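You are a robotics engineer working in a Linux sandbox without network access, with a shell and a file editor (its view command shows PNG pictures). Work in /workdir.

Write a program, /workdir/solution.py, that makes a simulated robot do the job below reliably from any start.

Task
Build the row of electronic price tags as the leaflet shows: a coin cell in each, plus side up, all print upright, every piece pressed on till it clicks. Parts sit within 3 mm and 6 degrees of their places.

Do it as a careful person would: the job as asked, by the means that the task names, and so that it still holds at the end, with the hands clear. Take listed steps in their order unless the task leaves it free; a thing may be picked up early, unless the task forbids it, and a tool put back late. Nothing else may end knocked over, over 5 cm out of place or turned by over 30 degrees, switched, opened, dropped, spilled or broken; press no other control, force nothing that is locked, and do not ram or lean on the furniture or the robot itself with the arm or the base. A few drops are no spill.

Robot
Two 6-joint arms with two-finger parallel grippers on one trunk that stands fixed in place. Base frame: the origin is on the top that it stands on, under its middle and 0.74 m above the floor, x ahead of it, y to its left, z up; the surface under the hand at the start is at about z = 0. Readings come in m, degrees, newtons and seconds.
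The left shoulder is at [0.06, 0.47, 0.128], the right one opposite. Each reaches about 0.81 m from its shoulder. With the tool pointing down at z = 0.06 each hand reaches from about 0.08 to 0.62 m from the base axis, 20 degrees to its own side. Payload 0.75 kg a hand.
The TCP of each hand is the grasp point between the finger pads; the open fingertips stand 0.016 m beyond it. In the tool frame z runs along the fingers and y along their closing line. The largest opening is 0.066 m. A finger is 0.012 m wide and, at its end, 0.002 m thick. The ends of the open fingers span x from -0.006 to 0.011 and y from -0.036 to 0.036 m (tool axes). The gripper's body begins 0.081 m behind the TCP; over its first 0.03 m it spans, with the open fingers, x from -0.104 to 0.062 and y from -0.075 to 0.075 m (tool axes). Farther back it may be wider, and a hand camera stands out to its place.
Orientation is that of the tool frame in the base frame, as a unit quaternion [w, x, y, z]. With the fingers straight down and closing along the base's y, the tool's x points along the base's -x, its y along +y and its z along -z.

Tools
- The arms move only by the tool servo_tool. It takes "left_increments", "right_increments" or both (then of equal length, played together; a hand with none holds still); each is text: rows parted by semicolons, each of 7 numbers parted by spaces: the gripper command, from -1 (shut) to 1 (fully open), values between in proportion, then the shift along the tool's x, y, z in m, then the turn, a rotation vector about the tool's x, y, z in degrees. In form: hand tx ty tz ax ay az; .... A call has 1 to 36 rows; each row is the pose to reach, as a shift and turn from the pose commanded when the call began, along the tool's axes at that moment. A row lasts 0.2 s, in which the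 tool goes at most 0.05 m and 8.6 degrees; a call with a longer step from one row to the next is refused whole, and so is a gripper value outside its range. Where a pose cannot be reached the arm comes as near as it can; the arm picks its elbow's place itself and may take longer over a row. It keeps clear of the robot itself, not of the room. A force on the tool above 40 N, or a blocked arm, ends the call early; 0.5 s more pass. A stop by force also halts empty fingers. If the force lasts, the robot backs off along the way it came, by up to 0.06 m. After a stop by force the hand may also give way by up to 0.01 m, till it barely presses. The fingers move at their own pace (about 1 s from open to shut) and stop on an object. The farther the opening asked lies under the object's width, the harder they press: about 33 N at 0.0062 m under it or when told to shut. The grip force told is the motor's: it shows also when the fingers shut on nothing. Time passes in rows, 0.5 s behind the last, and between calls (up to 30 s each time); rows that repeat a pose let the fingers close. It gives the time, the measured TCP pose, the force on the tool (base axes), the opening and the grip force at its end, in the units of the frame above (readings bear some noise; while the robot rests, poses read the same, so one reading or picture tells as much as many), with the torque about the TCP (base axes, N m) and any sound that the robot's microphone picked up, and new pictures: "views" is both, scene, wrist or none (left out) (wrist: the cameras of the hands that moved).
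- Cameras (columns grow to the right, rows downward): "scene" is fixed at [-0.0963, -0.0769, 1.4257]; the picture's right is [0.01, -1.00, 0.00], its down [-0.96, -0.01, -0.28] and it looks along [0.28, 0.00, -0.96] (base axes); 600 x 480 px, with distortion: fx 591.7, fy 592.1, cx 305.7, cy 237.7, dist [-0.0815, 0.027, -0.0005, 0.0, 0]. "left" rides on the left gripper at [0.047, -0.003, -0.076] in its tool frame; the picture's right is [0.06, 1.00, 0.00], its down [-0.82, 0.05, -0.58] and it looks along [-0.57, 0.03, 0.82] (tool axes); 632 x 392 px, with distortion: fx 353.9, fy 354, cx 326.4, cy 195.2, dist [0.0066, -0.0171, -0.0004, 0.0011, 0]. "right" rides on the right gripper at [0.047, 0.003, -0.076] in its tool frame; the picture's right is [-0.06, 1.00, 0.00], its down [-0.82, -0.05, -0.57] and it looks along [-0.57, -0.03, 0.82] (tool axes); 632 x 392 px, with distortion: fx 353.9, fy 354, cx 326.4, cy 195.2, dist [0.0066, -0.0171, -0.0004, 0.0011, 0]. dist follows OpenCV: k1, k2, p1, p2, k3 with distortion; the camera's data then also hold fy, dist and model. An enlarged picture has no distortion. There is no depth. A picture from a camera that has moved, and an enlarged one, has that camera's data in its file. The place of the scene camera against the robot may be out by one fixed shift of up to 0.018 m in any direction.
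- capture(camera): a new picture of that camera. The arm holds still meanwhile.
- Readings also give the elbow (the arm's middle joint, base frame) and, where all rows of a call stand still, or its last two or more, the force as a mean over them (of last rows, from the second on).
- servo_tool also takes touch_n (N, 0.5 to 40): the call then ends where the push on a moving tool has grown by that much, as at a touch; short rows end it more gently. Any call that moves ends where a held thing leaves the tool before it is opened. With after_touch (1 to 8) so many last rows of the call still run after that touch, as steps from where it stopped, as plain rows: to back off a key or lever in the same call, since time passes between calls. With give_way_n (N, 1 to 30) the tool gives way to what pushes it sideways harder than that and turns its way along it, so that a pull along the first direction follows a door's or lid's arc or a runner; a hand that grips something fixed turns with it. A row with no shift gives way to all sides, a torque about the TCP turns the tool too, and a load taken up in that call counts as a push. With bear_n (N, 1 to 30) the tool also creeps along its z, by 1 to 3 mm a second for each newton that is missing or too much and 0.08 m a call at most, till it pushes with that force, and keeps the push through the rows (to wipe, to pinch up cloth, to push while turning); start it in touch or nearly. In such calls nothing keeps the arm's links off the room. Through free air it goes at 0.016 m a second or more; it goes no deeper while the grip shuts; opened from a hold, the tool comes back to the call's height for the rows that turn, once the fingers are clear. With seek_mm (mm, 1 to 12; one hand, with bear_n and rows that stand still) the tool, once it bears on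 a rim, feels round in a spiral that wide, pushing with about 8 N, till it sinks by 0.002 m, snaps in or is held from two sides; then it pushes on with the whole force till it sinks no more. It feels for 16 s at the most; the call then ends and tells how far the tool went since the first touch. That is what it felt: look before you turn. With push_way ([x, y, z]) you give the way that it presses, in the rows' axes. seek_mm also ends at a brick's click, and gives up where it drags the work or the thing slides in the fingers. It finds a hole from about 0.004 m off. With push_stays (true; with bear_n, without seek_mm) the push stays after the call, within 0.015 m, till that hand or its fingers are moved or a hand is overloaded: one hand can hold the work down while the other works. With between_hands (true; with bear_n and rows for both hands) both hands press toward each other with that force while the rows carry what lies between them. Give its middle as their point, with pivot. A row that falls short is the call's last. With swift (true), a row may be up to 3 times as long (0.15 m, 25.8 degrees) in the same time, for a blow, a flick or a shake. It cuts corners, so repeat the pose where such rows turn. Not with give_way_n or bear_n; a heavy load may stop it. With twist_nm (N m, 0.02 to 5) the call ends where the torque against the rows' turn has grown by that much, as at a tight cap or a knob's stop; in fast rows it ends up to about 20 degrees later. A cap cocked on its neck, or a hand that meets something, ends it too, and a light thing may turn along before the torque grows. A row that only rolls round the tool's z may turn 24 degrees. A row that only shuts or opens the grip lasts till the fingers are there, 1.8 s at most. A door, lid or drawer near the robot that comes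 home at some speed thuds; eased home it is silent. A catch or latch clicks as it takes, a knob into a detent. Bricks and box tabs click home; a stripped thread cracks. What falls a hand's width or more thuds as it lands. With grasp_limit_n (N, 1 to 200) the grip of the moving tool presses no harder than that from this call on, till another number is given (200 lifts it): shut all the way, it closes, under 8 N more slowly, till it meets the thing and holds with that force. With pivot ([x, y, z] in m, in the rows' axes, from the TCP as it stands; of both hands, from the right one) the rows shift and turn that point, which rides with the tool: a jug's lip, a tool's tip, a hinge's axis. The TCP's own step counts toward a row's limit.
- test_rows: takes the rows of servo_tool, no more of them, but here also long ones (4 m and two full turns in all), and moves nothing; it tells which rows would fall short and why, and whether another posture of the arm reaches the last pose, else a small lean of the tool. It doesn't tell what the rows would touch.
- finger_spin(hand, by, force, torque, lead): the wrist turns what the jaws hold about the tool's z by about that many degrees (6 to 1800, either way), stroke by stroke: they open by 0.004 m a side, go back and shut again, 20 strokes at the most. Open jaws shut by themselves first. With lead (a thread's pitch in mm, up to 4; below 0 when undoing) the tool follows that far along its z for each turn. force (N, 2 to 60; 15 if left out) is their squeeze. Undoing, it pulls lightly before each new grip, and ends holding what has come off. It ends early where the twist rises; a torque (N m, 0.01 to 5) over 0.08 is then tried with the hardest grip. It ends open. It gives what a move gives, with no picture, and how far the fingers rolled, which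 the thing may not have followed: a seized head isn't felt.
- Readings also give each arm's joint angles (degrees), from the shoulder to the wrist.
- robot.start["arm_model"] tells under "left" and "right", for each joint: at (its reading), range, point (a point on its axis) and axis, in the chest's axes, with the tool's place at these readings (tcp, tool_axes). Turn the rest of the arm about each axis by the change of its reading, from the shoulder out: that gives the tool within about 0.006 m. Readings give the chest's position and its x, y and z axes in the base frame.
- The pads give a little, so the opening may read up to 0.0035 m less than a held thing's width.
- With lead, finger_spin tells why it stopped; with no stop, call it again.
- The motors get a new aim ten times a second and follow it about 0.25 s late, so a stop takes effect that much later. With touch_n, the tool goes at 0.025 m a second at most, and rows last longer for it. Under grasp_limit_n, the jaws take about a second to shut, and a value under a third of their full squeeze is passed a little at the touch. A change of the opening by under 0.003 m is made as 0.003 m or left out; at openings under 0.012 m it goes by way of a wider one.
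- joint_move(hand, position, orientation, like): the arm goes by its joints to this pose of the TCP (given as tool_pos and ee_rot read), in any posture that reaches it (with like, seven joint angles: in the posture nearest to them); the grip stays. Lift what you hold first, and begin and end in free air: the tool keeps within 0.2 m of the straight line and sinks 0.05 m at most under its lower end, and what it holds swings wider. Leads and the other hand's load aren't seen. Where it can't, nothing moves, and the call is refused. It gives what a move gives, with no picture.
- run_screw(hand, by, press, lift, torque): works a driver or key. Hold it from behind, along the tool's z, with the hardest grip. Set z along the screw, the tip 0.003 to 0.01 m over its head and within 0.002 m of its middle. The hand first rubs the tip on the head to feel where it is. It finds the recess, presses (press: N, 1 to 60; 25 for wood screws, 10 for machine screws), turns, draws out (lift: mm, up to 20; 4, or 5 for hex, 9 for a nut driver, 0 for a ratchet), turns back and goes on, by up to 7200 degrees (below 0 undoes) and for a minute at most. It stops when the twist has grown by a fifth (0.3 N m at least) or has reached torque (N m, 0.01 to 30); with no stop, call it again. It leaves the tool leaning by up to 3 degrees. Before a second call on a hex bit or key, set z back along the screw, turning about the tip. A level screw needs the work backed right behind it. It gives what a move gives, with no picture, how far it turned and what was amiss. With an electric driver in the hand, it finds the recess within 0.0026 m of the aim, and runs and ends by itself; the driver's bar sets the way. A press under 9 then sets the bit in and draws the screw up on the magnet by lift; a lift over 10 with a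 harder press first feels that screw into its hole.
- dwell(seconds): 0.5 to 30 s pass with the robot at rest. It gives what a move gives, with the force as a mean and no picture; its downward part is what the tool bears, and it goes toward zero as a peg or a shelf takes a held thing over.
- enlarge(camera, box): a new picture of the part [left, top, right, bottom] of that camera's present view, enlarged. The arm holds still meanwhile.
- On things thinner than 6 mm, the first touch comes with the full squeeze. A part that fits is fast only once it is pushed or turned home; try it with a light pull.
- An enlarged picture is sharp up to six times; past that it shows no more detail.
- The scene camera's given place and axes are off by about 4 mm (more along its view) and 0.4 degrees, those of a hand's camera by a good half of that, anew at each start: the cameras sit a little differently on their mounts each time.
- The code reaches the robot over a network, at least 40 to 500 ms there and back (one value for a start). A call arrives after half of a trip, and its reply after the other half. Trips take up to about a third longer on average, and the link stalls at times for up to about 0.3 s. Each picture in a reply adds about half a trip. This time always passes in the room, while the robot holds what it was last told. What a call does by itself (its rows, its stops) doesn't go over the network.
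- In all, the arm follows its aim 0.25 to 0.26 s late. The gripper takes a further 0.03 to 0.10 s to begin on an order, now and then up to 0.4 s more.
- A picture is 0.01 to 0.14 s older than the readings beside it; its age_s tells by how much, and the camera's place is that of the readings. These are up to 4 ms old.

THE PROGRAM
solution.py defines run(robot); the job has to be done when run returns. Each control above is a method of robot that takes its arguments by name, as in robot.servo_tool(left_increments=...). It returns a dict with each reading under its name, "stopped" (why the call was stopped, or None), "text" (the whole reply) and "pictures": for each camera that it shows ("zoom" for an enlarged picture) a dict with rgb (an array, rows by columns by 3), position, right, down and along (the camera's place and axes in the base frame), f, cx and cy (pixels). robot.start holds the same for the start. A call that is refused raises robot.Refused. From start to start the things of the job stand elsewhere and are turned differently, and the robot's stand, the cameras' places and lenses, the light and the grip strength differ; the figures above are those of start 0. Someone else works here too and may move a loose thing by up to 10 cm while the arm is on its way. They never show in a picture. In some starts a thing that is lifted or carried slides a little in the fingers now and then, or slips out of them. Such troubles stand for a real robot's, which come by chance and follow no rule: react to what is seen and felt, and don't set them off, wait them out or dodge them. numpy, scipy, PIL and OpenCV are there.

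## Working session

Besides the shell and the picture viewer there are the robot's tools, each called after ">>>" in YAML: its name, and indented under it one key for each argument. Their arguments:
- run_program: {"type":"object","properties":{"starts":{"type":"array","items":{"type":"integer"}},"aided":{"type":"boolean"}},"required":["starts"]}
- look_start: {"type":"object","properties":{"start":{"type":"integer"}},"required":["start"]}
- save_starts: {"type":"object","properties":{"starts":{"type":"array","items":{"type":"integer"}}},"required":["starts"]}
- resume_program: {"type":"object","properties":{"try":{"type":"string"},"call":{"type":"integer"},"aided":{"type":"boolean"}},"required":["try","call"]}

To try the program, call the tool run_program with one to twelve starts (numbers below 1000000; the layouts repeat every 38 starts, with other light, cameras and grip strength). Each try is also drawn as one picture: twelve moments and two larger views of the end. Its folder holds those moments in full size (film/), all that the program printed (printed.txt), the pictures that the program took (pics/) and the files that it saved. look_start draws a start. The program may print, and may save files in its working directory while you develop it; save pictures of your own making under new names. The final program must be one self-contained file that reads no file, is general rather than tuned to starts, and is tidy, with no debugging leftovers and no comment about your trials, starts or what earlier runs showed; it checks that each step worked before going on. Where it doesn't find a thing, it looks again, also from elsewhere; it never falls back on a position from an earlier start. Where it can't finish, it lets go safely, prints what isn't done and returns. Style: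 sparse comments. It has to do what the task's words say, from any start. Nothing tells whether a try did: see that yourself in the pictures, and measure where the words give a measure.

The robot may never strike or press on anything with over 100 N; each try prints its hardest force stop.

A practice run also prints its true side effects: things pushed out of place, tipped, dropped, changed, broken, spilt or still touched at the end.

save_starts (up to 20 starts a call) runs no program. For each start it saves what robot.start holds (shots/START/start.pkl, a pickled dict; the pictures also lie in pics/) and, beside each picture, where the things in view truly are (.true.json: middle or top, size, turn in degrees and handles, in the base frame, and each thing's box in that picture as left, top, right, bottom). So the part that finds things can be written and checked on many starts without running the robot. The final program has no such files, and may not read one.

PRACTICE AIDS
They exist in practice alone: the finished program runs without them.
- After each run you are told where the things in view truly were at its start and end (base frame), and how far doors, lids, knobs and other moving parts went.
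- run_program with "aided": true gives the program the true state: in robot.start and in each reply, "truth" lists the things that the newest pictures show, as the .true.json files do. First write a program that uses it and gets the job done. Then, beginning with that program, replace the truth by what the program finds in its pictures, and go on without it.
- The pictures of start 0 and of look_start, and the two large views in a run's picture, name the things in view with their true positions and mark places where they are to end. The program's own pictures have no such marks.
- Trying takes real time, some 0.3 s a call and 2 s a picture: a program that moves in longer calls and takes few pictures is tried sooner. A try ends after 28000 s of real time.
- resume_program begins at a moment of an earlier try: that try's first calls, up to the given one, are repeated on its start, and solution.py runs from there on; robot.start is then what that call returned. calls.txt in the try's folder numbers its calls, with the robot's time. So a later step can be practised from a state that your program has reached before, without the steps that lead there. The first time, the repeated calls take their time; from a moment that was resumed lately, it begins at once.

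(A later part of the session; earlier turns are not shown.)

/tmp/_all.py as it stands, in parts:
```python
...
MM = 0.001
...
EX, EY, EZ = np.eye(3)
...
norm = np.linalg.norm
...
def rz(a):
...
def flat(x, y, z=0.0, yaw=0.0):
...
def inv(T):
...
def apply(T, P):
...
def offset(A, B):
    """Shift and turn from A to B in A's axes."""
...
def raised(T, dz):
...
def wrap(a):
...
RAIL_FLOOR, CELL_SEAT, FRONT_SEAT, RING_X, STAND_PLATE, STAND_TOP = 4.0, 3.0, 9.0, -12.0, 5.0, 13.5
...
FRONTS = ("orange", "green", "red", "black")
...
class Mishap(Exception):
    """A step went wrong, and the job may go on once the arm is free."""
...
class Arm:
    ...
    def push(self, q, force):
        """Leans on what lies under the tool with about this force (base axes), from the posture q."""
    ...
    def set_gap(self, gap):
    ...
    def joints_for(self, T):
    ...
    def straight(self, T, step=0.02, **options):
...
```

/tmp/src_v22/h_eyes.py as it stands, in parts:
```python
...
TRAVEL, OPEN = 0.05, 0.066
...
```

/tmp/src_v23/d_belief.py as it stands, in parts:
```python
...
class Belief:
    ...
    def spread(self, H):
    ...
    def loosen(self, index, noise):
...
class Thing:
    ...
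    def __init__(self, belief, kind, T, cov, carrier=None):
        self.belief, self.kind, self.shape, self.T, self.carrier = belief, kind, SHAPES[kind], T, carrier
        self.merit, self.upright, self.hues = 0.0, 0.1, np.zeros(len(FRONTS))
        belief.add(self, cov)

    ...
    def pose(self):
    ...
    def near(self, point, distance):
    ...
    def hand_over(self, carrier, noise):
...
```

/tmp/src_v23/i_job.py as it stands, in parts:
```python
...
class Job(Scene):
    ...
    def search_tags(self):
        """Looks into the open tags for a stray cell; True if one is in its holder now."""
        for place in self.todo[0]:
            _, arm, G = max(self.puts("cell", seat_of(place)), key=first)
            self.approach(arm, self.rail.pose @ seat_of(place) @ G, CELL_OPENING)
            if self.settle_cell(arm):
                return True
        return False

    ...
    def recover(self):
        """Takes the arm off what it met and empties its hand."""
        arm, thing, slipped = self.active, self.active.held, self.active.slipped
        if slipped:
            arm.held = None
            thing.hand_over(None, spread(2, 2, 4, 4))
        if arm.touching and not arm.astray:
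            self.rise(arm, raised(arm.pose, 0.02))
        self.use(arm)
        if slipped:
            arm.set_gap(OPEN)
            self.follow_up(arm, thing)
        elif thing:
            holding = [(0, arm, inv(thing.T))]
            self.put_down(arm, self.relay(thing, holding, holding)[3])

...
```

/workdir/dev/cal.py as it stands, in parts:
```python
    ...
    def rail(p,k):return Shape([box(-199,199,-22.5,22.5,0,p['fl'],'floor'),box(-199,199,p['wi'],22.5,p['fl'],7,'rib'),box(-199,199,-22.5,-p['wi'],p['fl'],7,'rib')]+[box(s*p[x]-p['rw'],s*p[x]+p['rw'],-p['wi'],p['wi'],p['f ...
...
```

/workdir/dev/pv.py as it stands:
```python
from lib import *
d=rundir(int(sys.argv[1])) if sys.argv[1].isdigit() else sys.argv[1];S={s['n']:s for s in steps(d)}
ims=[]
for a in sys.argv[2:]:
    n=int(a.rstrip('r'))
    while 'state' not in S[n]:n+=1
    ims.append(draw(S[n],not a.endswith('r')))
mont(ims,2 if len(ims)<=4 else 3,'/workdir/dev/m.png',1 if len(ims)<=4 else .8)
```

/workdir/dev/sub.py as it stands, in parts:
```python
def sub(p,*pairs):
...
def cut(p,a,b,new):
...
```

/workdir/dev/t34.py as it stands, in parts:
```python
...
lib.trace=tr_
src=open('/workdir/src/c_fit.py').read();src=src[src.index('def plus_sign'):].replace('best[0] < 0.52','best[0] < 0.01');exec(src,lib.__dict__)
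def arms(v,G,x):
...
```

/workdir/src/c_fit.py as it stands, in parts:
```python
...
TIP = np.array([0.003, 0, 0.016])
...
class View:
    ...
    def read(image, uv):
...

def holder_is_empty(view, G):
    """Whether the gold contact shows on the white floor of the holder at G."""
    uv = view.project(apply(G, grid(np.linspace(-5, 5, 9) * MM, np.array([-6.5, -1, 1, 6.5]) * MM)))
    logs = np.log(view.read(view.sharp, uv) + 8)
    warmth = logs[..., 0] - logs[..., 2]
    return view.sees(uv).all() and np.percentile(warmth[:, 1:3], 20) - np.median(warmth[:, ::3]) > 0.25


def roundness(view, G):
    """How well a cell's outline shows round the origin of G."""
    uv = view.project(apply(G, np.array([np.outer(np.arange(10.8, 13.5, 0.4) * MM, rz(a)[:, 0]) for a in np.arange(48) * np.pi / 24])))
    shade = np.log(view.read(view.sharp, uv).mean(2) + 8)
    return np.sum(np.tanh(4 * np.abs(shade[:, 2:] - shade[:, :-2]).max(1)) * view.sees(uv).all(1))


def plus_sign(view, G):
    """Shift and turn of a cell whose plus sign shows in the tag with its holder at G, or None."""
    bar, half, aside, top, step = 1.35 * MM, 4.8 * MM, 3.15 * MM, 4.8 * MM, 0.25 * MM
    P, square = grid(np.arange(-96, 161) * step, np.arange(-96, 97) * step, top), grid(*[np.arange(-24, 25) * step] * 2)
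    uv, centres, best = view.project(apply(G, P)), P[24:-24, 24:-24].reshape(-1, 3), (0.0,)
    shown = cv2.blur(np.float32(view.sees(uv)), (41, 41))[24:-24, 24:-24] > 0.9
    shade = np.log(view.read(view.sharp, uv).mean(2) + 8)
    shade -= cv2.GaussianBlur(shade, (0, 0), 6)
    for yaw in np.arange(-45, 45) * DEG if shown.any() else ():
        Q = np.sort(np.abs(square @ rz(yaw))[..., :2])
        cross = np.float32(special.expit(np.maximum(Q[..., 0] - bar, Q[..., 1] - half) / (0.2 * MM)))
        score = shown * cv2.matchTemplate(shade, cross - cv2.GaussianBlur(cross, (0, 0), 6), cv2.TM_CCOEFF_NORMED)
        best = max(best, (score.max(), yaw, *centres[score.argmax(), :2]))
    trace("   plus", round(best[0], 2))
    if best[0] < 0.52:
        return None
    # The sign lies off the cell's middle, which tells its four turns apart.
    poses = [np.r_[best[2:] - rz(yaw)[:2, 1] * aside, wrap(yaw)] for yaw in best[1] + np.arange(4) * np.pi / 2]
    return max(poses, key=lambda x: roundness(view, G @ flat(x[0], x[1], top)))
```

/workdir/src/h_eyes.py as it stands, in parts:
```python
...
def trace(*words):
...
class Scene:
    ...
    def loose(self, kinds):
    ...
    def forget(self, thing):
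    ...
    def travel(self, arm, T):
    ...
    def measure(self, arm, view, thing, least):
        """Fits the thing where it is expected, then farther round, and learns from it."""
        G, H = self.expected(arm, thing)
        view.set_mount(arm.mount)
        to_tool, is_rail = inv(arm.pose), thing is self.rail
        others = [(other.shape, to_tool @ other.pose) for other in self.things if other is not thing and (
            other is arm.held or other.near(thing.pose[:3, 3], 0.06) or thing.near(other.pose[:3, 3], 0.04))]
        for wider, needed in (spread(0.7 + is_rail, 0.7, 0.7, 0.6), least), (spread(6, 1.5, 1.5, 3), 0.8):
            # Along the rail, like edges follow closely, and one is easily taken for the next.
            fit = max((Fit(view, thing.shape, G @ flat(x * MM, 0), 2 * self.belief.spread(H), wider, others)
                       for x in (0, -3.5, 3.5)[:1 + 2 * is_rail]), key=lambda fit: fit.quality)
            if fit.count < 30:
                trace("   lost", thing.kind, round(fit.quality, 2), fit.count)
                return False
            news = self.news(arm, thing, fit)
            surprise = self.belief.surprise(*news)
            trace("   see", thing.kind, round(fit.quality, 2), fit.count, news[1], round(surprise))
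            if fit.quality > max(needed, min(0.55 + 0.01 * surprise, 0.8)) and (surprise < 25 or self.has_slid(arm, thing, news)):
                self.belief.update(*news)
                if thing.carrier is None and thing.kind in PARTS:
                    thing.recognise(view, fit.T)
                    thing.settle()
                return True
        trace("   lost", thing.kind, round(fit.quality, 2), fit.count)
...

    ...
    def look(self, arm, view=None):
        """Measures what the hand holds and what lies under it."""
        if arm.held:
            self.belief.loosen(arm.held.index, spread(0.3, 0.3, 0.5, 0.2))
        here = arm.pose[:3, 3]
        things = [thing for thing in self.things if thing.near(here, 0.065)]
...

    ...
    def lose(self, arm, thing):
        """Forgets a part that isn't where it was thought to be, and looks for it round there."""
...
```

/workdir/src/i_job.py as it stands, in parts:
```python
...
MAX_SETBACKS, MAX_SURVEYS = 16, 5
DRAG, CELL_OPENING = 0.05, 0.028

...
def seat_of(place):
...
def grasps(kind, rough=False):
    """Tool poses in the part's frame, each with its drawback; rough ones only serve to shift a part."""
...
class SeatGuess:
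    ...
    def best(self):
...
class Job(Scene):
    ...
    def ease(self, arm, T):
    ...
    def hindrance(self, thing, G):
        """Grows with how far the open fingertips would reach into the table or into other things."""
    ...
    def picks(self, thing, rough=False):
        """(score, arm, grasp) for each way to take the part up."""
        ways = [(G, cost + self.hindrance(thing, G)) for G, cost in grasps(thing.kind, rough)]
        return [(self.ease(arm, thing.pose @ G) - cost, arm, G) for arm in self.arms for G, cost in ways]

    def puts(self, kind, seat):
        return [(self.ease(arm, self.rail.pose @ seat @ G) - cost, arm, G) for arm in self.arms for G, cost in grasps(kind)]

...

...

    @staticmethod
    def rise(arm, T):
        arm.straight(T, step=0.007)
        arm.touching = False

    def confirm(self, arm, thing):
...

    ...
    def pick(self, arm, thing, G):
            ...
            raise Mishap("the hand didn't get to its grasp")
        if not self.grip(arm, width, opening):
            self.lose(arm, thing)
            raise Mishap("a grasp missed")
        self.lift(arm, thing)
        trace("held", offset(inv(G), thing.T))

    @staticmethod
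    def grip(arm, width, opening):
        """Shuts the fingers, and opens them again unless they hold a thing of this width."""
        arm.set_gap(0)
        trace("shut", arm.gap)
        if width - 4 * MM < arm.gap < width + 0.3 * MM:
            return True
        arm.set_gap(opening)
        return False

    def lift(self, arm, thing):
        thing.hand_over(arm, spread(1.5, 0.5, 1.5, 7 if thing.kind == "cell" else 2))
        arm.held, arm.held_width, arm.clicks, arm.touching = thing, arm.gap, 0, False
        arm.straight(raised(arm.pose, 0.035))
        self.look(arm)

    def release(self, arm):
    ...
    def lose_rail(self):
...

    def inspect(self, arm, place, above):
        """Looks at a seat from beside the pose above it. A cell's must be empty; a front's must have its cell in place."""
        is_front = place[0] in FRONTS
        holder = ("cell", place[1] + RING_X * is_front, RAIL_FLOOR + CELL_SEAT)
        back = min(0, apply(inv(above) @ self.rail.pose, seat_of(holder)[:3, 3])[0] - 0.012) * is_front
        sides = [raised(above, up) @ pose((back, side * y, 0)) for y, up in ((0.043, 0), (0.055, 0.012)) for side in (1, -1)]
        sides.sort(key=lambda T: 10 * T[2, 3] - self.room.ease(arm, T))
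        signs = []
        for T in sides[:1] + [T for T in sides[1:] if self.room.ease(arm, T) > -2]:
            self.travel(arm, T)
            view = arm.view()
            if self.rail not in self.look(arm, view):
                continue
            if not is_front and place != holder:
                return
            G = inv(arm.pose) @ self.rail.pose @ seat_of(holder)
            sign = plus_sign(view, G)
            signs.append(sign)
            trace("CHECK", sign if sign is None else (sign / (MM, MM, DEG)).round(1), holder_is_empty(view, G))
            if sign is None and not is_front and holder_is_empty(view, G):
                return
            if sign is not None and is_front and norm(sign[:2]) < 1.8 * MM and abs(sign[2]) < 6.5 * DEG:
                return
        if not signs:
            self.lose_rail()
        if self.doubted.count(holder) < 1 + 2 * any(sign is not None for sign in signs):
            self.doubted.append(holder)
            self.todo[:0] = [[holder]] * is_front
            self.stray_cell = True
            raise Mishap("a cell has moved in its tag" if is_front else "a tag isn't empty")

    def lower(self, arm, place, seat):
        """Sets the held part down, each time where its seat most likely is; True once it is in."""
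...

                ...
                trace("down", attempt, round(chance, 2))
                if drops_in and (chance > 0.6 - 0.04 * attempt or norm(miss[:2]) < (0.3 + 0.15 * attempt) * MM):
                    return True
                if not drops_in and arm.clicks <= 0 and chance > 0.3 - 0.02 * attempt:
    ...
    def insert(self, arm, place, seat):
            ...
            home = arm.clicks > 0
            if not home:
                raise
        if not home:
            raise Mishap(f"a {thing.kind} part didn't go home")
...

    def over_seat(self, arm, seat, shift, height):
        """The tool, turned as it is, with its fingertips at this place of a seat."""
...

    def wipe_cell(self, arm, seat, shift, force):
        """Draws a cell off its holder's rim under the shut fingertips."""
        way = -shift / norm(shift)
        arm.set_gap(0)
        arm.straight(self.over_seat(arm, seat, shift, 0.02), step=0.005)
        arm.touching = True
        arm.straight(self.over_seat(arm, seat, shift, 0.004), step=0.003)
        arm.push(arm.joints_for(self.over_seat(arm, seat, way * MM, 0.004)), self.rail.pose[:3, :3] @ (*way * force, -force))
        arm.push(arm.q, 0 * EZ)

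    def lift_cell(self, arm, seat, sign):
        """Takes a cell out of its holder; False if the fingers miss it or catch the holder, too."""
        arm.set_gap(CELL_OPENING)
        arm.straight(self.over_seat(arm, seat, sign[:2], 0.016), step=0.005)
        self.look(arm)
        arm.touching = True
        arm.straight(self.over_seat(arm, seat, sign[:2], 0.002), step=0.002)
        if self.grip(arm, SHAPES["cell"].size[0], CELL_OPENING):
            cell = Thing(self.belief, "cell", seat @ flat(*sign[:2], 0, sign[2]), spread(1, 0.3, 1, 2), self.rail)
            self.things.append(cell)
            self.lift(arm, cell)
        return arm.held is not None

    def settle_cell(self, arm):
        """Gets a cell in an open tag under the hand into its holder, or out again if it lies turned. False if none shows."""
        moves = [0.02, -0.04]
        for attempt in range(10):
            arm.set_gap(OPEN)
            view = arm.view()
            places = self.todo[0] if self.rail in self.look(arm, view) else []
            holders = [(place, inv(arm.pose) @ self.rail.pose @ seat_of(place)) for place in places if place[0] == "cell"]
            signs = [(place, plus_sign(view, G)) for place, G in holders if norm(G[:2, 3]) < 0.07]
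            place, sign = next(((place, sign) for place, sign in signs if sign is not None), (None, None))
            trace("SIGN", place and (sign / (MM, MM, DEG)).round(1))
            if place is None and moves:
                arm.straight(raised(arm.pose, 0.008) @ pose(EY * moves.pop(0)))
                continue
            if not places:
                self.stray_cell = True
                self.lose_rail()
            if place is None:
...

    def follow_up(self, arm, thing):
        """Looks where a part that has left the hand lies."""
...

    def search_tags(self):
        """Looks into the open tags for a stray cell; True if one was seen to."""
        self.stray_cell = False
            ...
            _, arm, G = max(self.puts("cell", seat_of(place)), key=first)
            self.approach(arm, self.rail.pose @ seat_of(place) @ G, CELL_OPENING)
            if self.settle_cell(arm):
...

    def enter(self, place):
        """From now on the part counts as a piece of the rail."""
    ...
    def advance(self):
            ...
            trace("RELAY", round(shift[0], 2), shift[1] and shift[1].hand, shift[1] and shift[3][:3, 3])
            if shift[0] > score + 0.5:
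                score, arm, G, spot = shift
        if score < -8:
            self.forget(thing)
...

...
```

```bash
cd /workdir/dev; cat > _e.py <<'E'
from sub import *
cut('c_fit.py','def holder_is_empty(','def roundness(','')
sub('c_fit.py',
('best[0] < 0.52','best[0] < 0.58'),
('"""Shift and turn of a cell whose plus sign shows in the tag with its holder at G, or None."""','"""How far a cell whose plus sign shows in a tag lies from the holder at G, or None."""'),
('''    # The sign lies off the cell's middle, which tells its four turns apart.
    poses = [np.r_[best[2:] - rz(yaw)[:2, 1] * aside, wrap(yaw)] for yaw in best[1] + np.arange(4) * np.pi / 2]
    return max(poses, key=lambda x: roundness(view, G @ flat(x[0], x[1], top)))
''','''    # The sign lies off the cell's middle, toward any one of its four arms.
    middles = [best[2:] - rz(yaw)[:2, 1] * aside for yaw in best[1] + np.arange(4) * np.pi / 2]
    return max(middles, key=lambda at: roundness(view, G @ flat(*at, top)))
'''))
s=open('/workdir/src/c_fit.py').read().replace('def plus_sign(','def cell_shift(');open('/workdir/src/c_fit.py','w').write(s)
cut('i_job.py','    def inspect(','    def lower(','''    def inspect(self, arm, place, above):
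        """Looks at a seat from beside the pose above it. A cell's must be empty; a front's must have its cell in place."""
        is_front = place[0] in FRONTS
        holder = ("cell", place[1] + RING_X * is_front, RAIL_FLOOR + CELL_SEAT)
        back = min(0, apply(inv(above) @ self.rail.pose, seat_of(holder)[:3, 3])[0] - 0.012) * is_front
        sides = [raised(above, up) @ pose((back, side * y, 0)) for y, up in ((0.043, 0), (0.055, 0.012)) for side in (1, -1)]
        sides.sort(key=lambda T: 10 * T[2, 3] - self.room.ease(arm, T))
        shifts = []
        for T in sides[:1] + [T for T in sides[1:] if self.room.ease(arm, T) > -2]:
            self.travel(arm, T)
            view = arm.view()
            if self.rail not in self.look(arm, view):
                continue
            if not is_front and place != holder:
                return
            shift = cell_shift(view, inv(arm.pose) @ self.rail.pose @ seat_of(holder))
            shifts.append(shift)
            trace("CHECK", shift if shift is None else (shift / MM).round(1))
            if is_front == (shift is not None) and (shift is None or norm(shift) < 1.8 * MM):
                return
        if not shifts:
            self.lose_rail()
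        if self.doubted.count(holder) < 1 + 3 * any(shift is not None for shift in shifts):
            self.doubted.append(holder)
            self.todo[:0] = [[holder]] * is_front
            self.stray_cell = True
            raise Mishap("a cell has moved in its tag" if is_front else "a tag isn't empty")

''')
cut('i_job.py','    def over_seat(','    def follow_up(','''    def wipe_cell(self, arm, seat, shift, force):
        """Draws a cell off its holder's rim under the shut fingertips."""
        way, turned = -shift / norm(shift), arm.pose[:3, :3]
        above, start, end, clear = (pose(apply(self.rail.pose @ seat, (*at, height)), turned) @ pose(-TIP) for at, height in (
            (shift, 0.02), (shift, 0.004), (way * MM, 0.004), ((0, 0), 0.03)))
        arm.set_gap(0)
        arm.straight(above, step=0.005)
        arm.touching = True
        arm.straight(start, step=0.003)
        arm.push(arm.joints_for(end), self.rail.pose[:3, :3] @ (*way * force, -force))
        arm.push(arm.q, 0 * EZ)
        self.rise(arm, clear)

    def settle_cell(self, arm):
        """Gets a cell that lies in an open tag under the hand into its holder; False if none shows."""
        moves = [0.02, -0.04]
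        for attempt in range(12):
            arm.set_gap(OPEN)
            view = arm.view()
            places = self.todo[0] if self.rail in self.look(arm, view) else []
            holders = [(place, inv(arm.pose) @ self.rail.pose @ seat_of(place)) for place in places if place[0] == "cell"]
            shifts = [(place, cell_shift(view, G)) for place, G in holders if norm(G[:2, 3]) < 0.07]
            place, shift = next((found for found in shifts if found[1] is not None), (None, None))
            trace("SIGN", place and (shift / MM).round(1))
            if place is None and moves:
                arm.straight(raised(arm.pose, 0.008) @ pose(EY * moves.pop(0)))
                continue
            if not places:
                self.stray_cell = True
                self.lose_rail()
            if place is None:
                return False
            for twin in self.loose(["cell"]):
                if twin.near(apply(self.rail.pose @ seat_of(place), (*shift, 0)), 0.008):
                    self.forget(twin)
            if norm(shift) < min(1.3 + 0.05 * attempt, 1.7) * MM:
                self.enter(place)
                return True
            self.wipe_cell(arm, seat_of(place), shift, min(3.2 + 0.5 * attempt, 6))
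        self.stray_cell = True
        raise Mishap("a cell won't lie right in its holder")

''')
sub('i_job.py',
('DRAG, CELL_OPENING = 0.05, 0.028','DRAG = 0.05'),
('seat_of(place) @ G, CELL_OPENING)','seat_of(place) @ G, OPEN)'),
('True if one was seen to."""','True if one is in its holder now."""'),
('''        if not self.grip(arm, width, opening):
            self.lose(arm, thing)
            raise Mishap("a grasp missed")
        self.lift(arm, thing)
        trace("held", offset(inv(G), thing.T))

    @staticmethod
    def grip(arm, width, opening):
        """Shuts the fingers, and opens them again unless they hold a thing of this width."""
        arm.set_gap(0)
        trace("shut", arm.gap)
        if width - 4 * MM < arm.gap < width + 0.3 * MM:
            return True
        arm.set_gap(opening)
        return False

    def lift(self, arm, thing):
        thing.hand_over(arm, spread(1.5, 0.5, 1.5, 7 if thing.kind == "cell" else 2))
        arm.held, arm.held_width, arm.clicks, arm.touching = thing, arm.gap, 0, False
        arm.straight(raised(arm.pose, 0.035))
        self.look(arm)
''','''        arm.set_gap(0)
        trace("shut", arm.gap)
        if not width - 4 * MM < arm.gap < width + 0.5 * MM:
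            arm.set_gap(opening)
            self.lose(arm, thing)
            raise Mishap("a grasp missed")
        thing.hand_over(arm, spread(1.5, 0.5, 1.5, 7 if kind == "cell" else 2))
        arm.held, arm.held_width, arm.clicks = thing, width, 0
        arm.straight(raised(arm.pose, 0.035))
        self.look(arm)
        trace("held", offset(inv(G), thing.T))
'''),
('''        if arm.held:
            thing = arm.held
''','''        elif thing:
'''),
('''                if drops_in and (chance > 0.6 - 0.04 * attempt or norm(miss[:2]) < (0.3 + 0.15 * attempt) * MM):
''','''                centred = norm(miss[:2]) < (0.3 + 0.15 * attempt) * MM
                if drops_in and miss[2] < guess.rim + MM and (centred or chance > 0.6 - 0.04 * attempt):
'''),
('''        if not home:
            raise Mishap(f"a {thing.kind} part''','''        if not home:
            self.stray_cell = thing.kind == "cell"
            raise Mishap(f"a {thing.kind} part'''),
('''    @staticmethod
    def rise(arm, T):
        arm.straight(T, step=0.007)
        arm.touching = False
''','''    def rise(self, arm, T):
        """Leaves what the hand has touched. The rail may be dragged along as the arm's strain eases."""
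        if self.rail.near(arm.pose[:3, 3], 0.01):
            self.belief.loosen(self.rail.index, spread(1.5, 0.3, 0.3, 0.5))
        arm.straight(T, step=0.007)
        arm.touching = False
'''),
('''        return [(self.ease(arm, self.rail.pose @ seat @ G) - cost, arm, G) for arm in self.arms for G, cost in grasps(kind)]''',
 '''        return [(self.ease(arm, self.rail.pose @ seat @ G) - 2 * cost, arm, G) for arm in self.arms for G, cost in grasps(kind)]'''),
('''        ways = [(G, cost + self.hindrance(thing, G)) for G, cost in grasps(thing.kind, rough)]''',
 '''        ways = [(G, cost * rough + self.hindrance(thing, G)) for G, cost in grasps(thing.kind, rough)]'''),
('''            if shift[0] > score + 0.5:
                score, arm, G, spot = shift
''','''            if shift[0] > score + 0.5 + 0.7 * thing.shifts:
                score, arm, G, spot = shift
                thing.shifts += 1
'''),
)
sub('d_belief.py',('self.merit, self.upright, self.hues = 0.0, 0.1, np.zeros(len(FRONTS))','self.merit, self.upright, self.hues, self.shifts = 0.0, 0.1, np.zeros(len(FRONTS)), 0'))
sub('h_eyes.py',
('''        for wider, needed in (spread(0.7 + is_rail, 0.7, 0.7, 0.6), least), (spread(6, 1.5, 1.5, 3), 0.8):''',
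 '''        sure = 0.7 if is_rail else 0.8
        for wider, needed in (spread(0.7 + is_rail, 0.7, 0.7, 0.6), least), (spread(6, 1.5, 1.5, 3), sure):'''),
('min(0.55 + 0.01 * surprise, 0.8))','min(0.55 + 0.01 * surprise, sure))'))
E
python3 _e.py; cd ..; dev/build.sh dev/log.py dev/rec.py; grep -n "wrap(" src/*.py; awk '$1>=66&&$1<=143' runs/026_start7/log.txt | grep -vE "see|try" | cut -c1-140 | head -60
```

```text
1843 solution.py
src/a_base.py:93:def wrap(a):
  66  208 p25 SEATED back
  68  212 p25 PUT back true -0.3 1.0 1 yaw 0 tilt 4
  68  212 p25 PLAN back [0.215 0.213 0.001] 0.057 left -0.8
  71  216 p26 pick miss back [ 0.6 -2.  50.2] 1
  73  219 p27 pick miss back [-1.7 -2.5 20.7] 0
  76  224 p28 FELT left back 0.1 [ 48.4  -0.2 -76.7]
  79  228 p29 pick miss back [9.5 7.4 0.8] 180
  79  228 p29 PLAN back [0.215 0.213 0.001] 0.057 left -0.8
  82  237 p30 pick miss back [-9.2 -6.7 52.4] 180
  82  237 p30 PLAN back [0.307 0.328 0.   ] 0.057 left -0.8
  84  242 p31 pick miss back [-2.   0.9 47.9] 1
  86  244 p32 pick miss back [ 0.9 -0.7 19.2] 1
  89  250 p33 FELT left back 0.2 [ 48.2   0.  -76.8]
  92  254 p34 pick miss back [0.5 0.8 0.3] 0
  93  256 p34 shut 0.0367
  95  257 p35 held [-0.8 -0.1 -0.5 -0.1  0.1 -0.2]
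 101  270 p37 hover [0. 0.] [0. 0.]
 102  270 p38   miss back [-1.2 -0.   7.2  0.1 -0.2  0.1] True True true -0.9 0.9 8 yaw 0 tilt 4
 105  275 p39   miss back [-0.5 -0.   1.2  0.3  0.6 -0.2] True True true -0.8 -0.1 3 yaw 0 tilt 4
 105  275 p39 down 0 0.96
 106  278 p39 push 15 [3.4, -4.56, 17.63] 0 [-0.4  0.5  0.3  0.9 -1.3  1.3]
 107  281 p39 push 20 [3.2, -5.29, 22.91] 0 [-1.1  0.6  0.6  1.3 -1.8  1.6]
 108  283 p39 push 25 [10.26, -13.05, 29.53] 0 [-1.9  1.2  0.3  1.8 -2.5  2.1]
 109  286 p39 push 30 [-5.77, 4.05, 29.45] 0 [-3.2  1.9  0.2  2.  -3.3  2.7]
 112  291 p39 hover [-0.2  0. ] [-0.3 -0. ]
 113  291 p40   miss back [ 4.1 -0.   7.8 -0.3 -2.3  0.7] True True true 4.1 1.3 8 yaw 1 tilt 6
 115  295 p40 hover [-0.2  0. ] [-0.3 -0. ]
 116  295 p41   miss back [-0.   1.5  6.8 -0.3 -0.4  0.3] True True true 0.0 2.0 7 yaw 0 tilt 4
 119  301 p42   miss back [-0.5  0.6  1.3  0.3  0.2 -0.1] True True true 0.1 1.0 3 yaw 0 tilt 4
 119  301 p42 down 2 0.91
 120  304 p42 push 15 [-0.24, -1.62, 17.07] 0 [-0.2  0.5  0.2  0.6 -1.   0.9]
 121  307 p42 push 20 [2.29, -3.94, 22.8] 0 [-0.7  0.7  0.1  1.1 -1.7  1.4]
 122  309 p42 push 25 [0.49, -2.23, 26.61] 0 [-1.4  1.  -0.2  1.4 -2.3  1.6]
 123  311 p42 push 30 [-0.38, -2.1, 31.78] 0 [-2.6  1.1  0.1  1.6 -2.9  2.2]
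 126  317 p42 hover [-0.2  0. ] [-0.4  0.3]
 127  317 p43   miss back [ 3.1 -1.6  4.2 -0.5 -1.7  0.5] True True true 3.3 -0.7 5 yaw 0 tilt 5
 129  322 p43 hover [-0.2  0. ] [-0.4  0.3]
 130  322 p44   miss back [-0.2  1.3  9.8  0.   0.   0.3] True True true 0.0 2.0 11 yaw 0 tilt 4
 133  327 p45   miss back [ 2.   1.   2.3  0.4 -0.8  0.1] True True true 2.2 0.2 3 yaw 0 tilt 4
 133  327 p45 down 4 0.0
 135  331 p45 hover [ 0.2 -0.2] [0.7 0.9]
 136  331 p46   miss back [-0.5 -1.4  7.2 -0.  -0.6  0. ] True True true -0.6 -2.1 8 yaw 0 tilt 4
 139  337 p47   miss back [-0.8  0.2  1.2  0.5  0.2 -0. ] True True true 0.2 1.0 3 yaw 0 tilt 4
 139  337 p47 down 5 0.57
 140  340 p47 push 15 [0.77, -1.56, 16.39] 0 [-0.5  0.6  0.4  0.7 -1.1  0.9]
 141  342 p47 push 20 [-2.52, 1.87, 19.86] 0 [-0.9  0.9  0.4  0.9 -1.6  1.1]
 142  345 p47 !! servo_tool None heard: snap
 142  345 p47 push 25 [5.7, -7.88, 28.53] 1 [-1.5  0.9  1.4  1.1 -2.   1.3]
 143  347 p47 SEATED back
```

```bash
cd /workdir; awk '$1>=68&&$1<=82' runs/026_start7/log.txt | grep -E "see|lost" | cut -c1-140; grep -E "found back" runs/026_start7/log.txt | cut -c1-100; cd dev; python3 pv.py ../runs/026_start7 71 73r 79 82r
```

```text
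  71  216 p26    see back 0.77 610 [ 0.3  1.1 -1.3 -0.5  0.1 -0.4] 2
  73  219 p27    see back 0.77 613 [ 0.3  0.5 -0.3 -0.5 -0.2 -0. ] 1
  76  224 p28    see back 0.78 611 [ 0.1 -0.   0.1 -0.5 -0.1 -0. ] 1
  79  228 p29    see back 0.79 614 [-0.2  0.  -0.1 -0.3 -0.  -0. ] 0
  79  228 p29 MISHAP a part lies otherwise than it seemed
  82  237 p30    see back 0.61 607 [-0.1 -0.7 -0.8 -0.1  2.  -0. ] 3
  82  237 p30 MISHAP a part lies otherwise than it seemed
   5   11 p1    found back [0.209 0.214 0.005] 1.6 inf True
   5   11 p1    found back [0.184 0.384 0.002] 1.56 inf True
   5   11 p1    found back [ 0.236  0.132 -0.005] 1.45 inf True
   5   11 p1    found back [ 0.296  0.322 -0.003] 1.15 inf True
   7   19 p2    found back [ 0.243  0.136 -0.004] 1.69 1.5 True
   7   19 p2    found back [ 0.215  0.21  -0.006] 1.64 6.7 True
   9   25 p3    found back [ 0.249  0.139 -0.004] 1.78 2.3 True
  11   31 p4    found back [0.307 0.327 0.002] 1.66 0.5 True
  11   31 p4    found back [0.25  0.136 0.003] 1.21 1.0 True
  11   31 p4    found back [0.215 0.214 0.003] 1.09 8.3 True
  15   51 p6    found back [ 0.215  0.215 -0.002] 1.57 2.3 True
  15   51 p6    found back [ 0.19   0.385 -0.001] 1.55 3.9 True
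  15   51 p6    found back [ 0.307  0.329 -0.002] 1.33 9.6 True
  22   80 p9    found back [0.253 0.134 0.004] 1.32 2.1 True
```

View /workdir/dev/m.png

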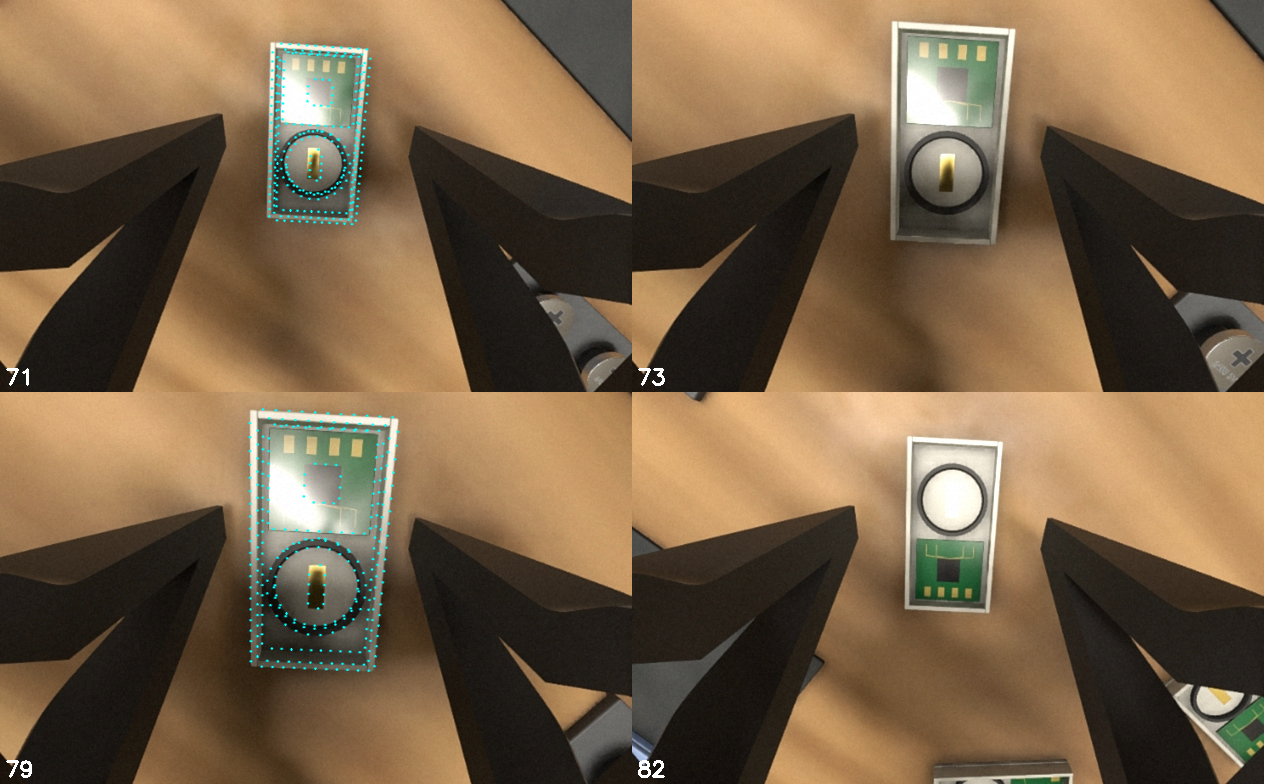

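```bash
cd /workdir; ls; wc -l src/*.py; cat dev/build.sh; ls runs | tail -5
```

```text
__pycache__
dev
pics
runs
shots
solution.py
src
start0
  103 src/a_base.py
  127 src/b_models.py
  247 src/c_fit.py
   97 src/d_belief.py
  213 src/e_arm.py
   88 src/f_room.py
  117 src/g_find.py
  229 src/h_eyes.py
  570 src/i_job.py
 1791 total
#!/bin/bash
# build.sh [extra dev files]: concatenates src into solution.py
cd /workdir; cat src/[a-z]_*.py "$@" > solution.py; python3 -m py_compile solution.py && wc -l solution.py
026_start20
026_start22
026_start3
026_start34
026_start7
```

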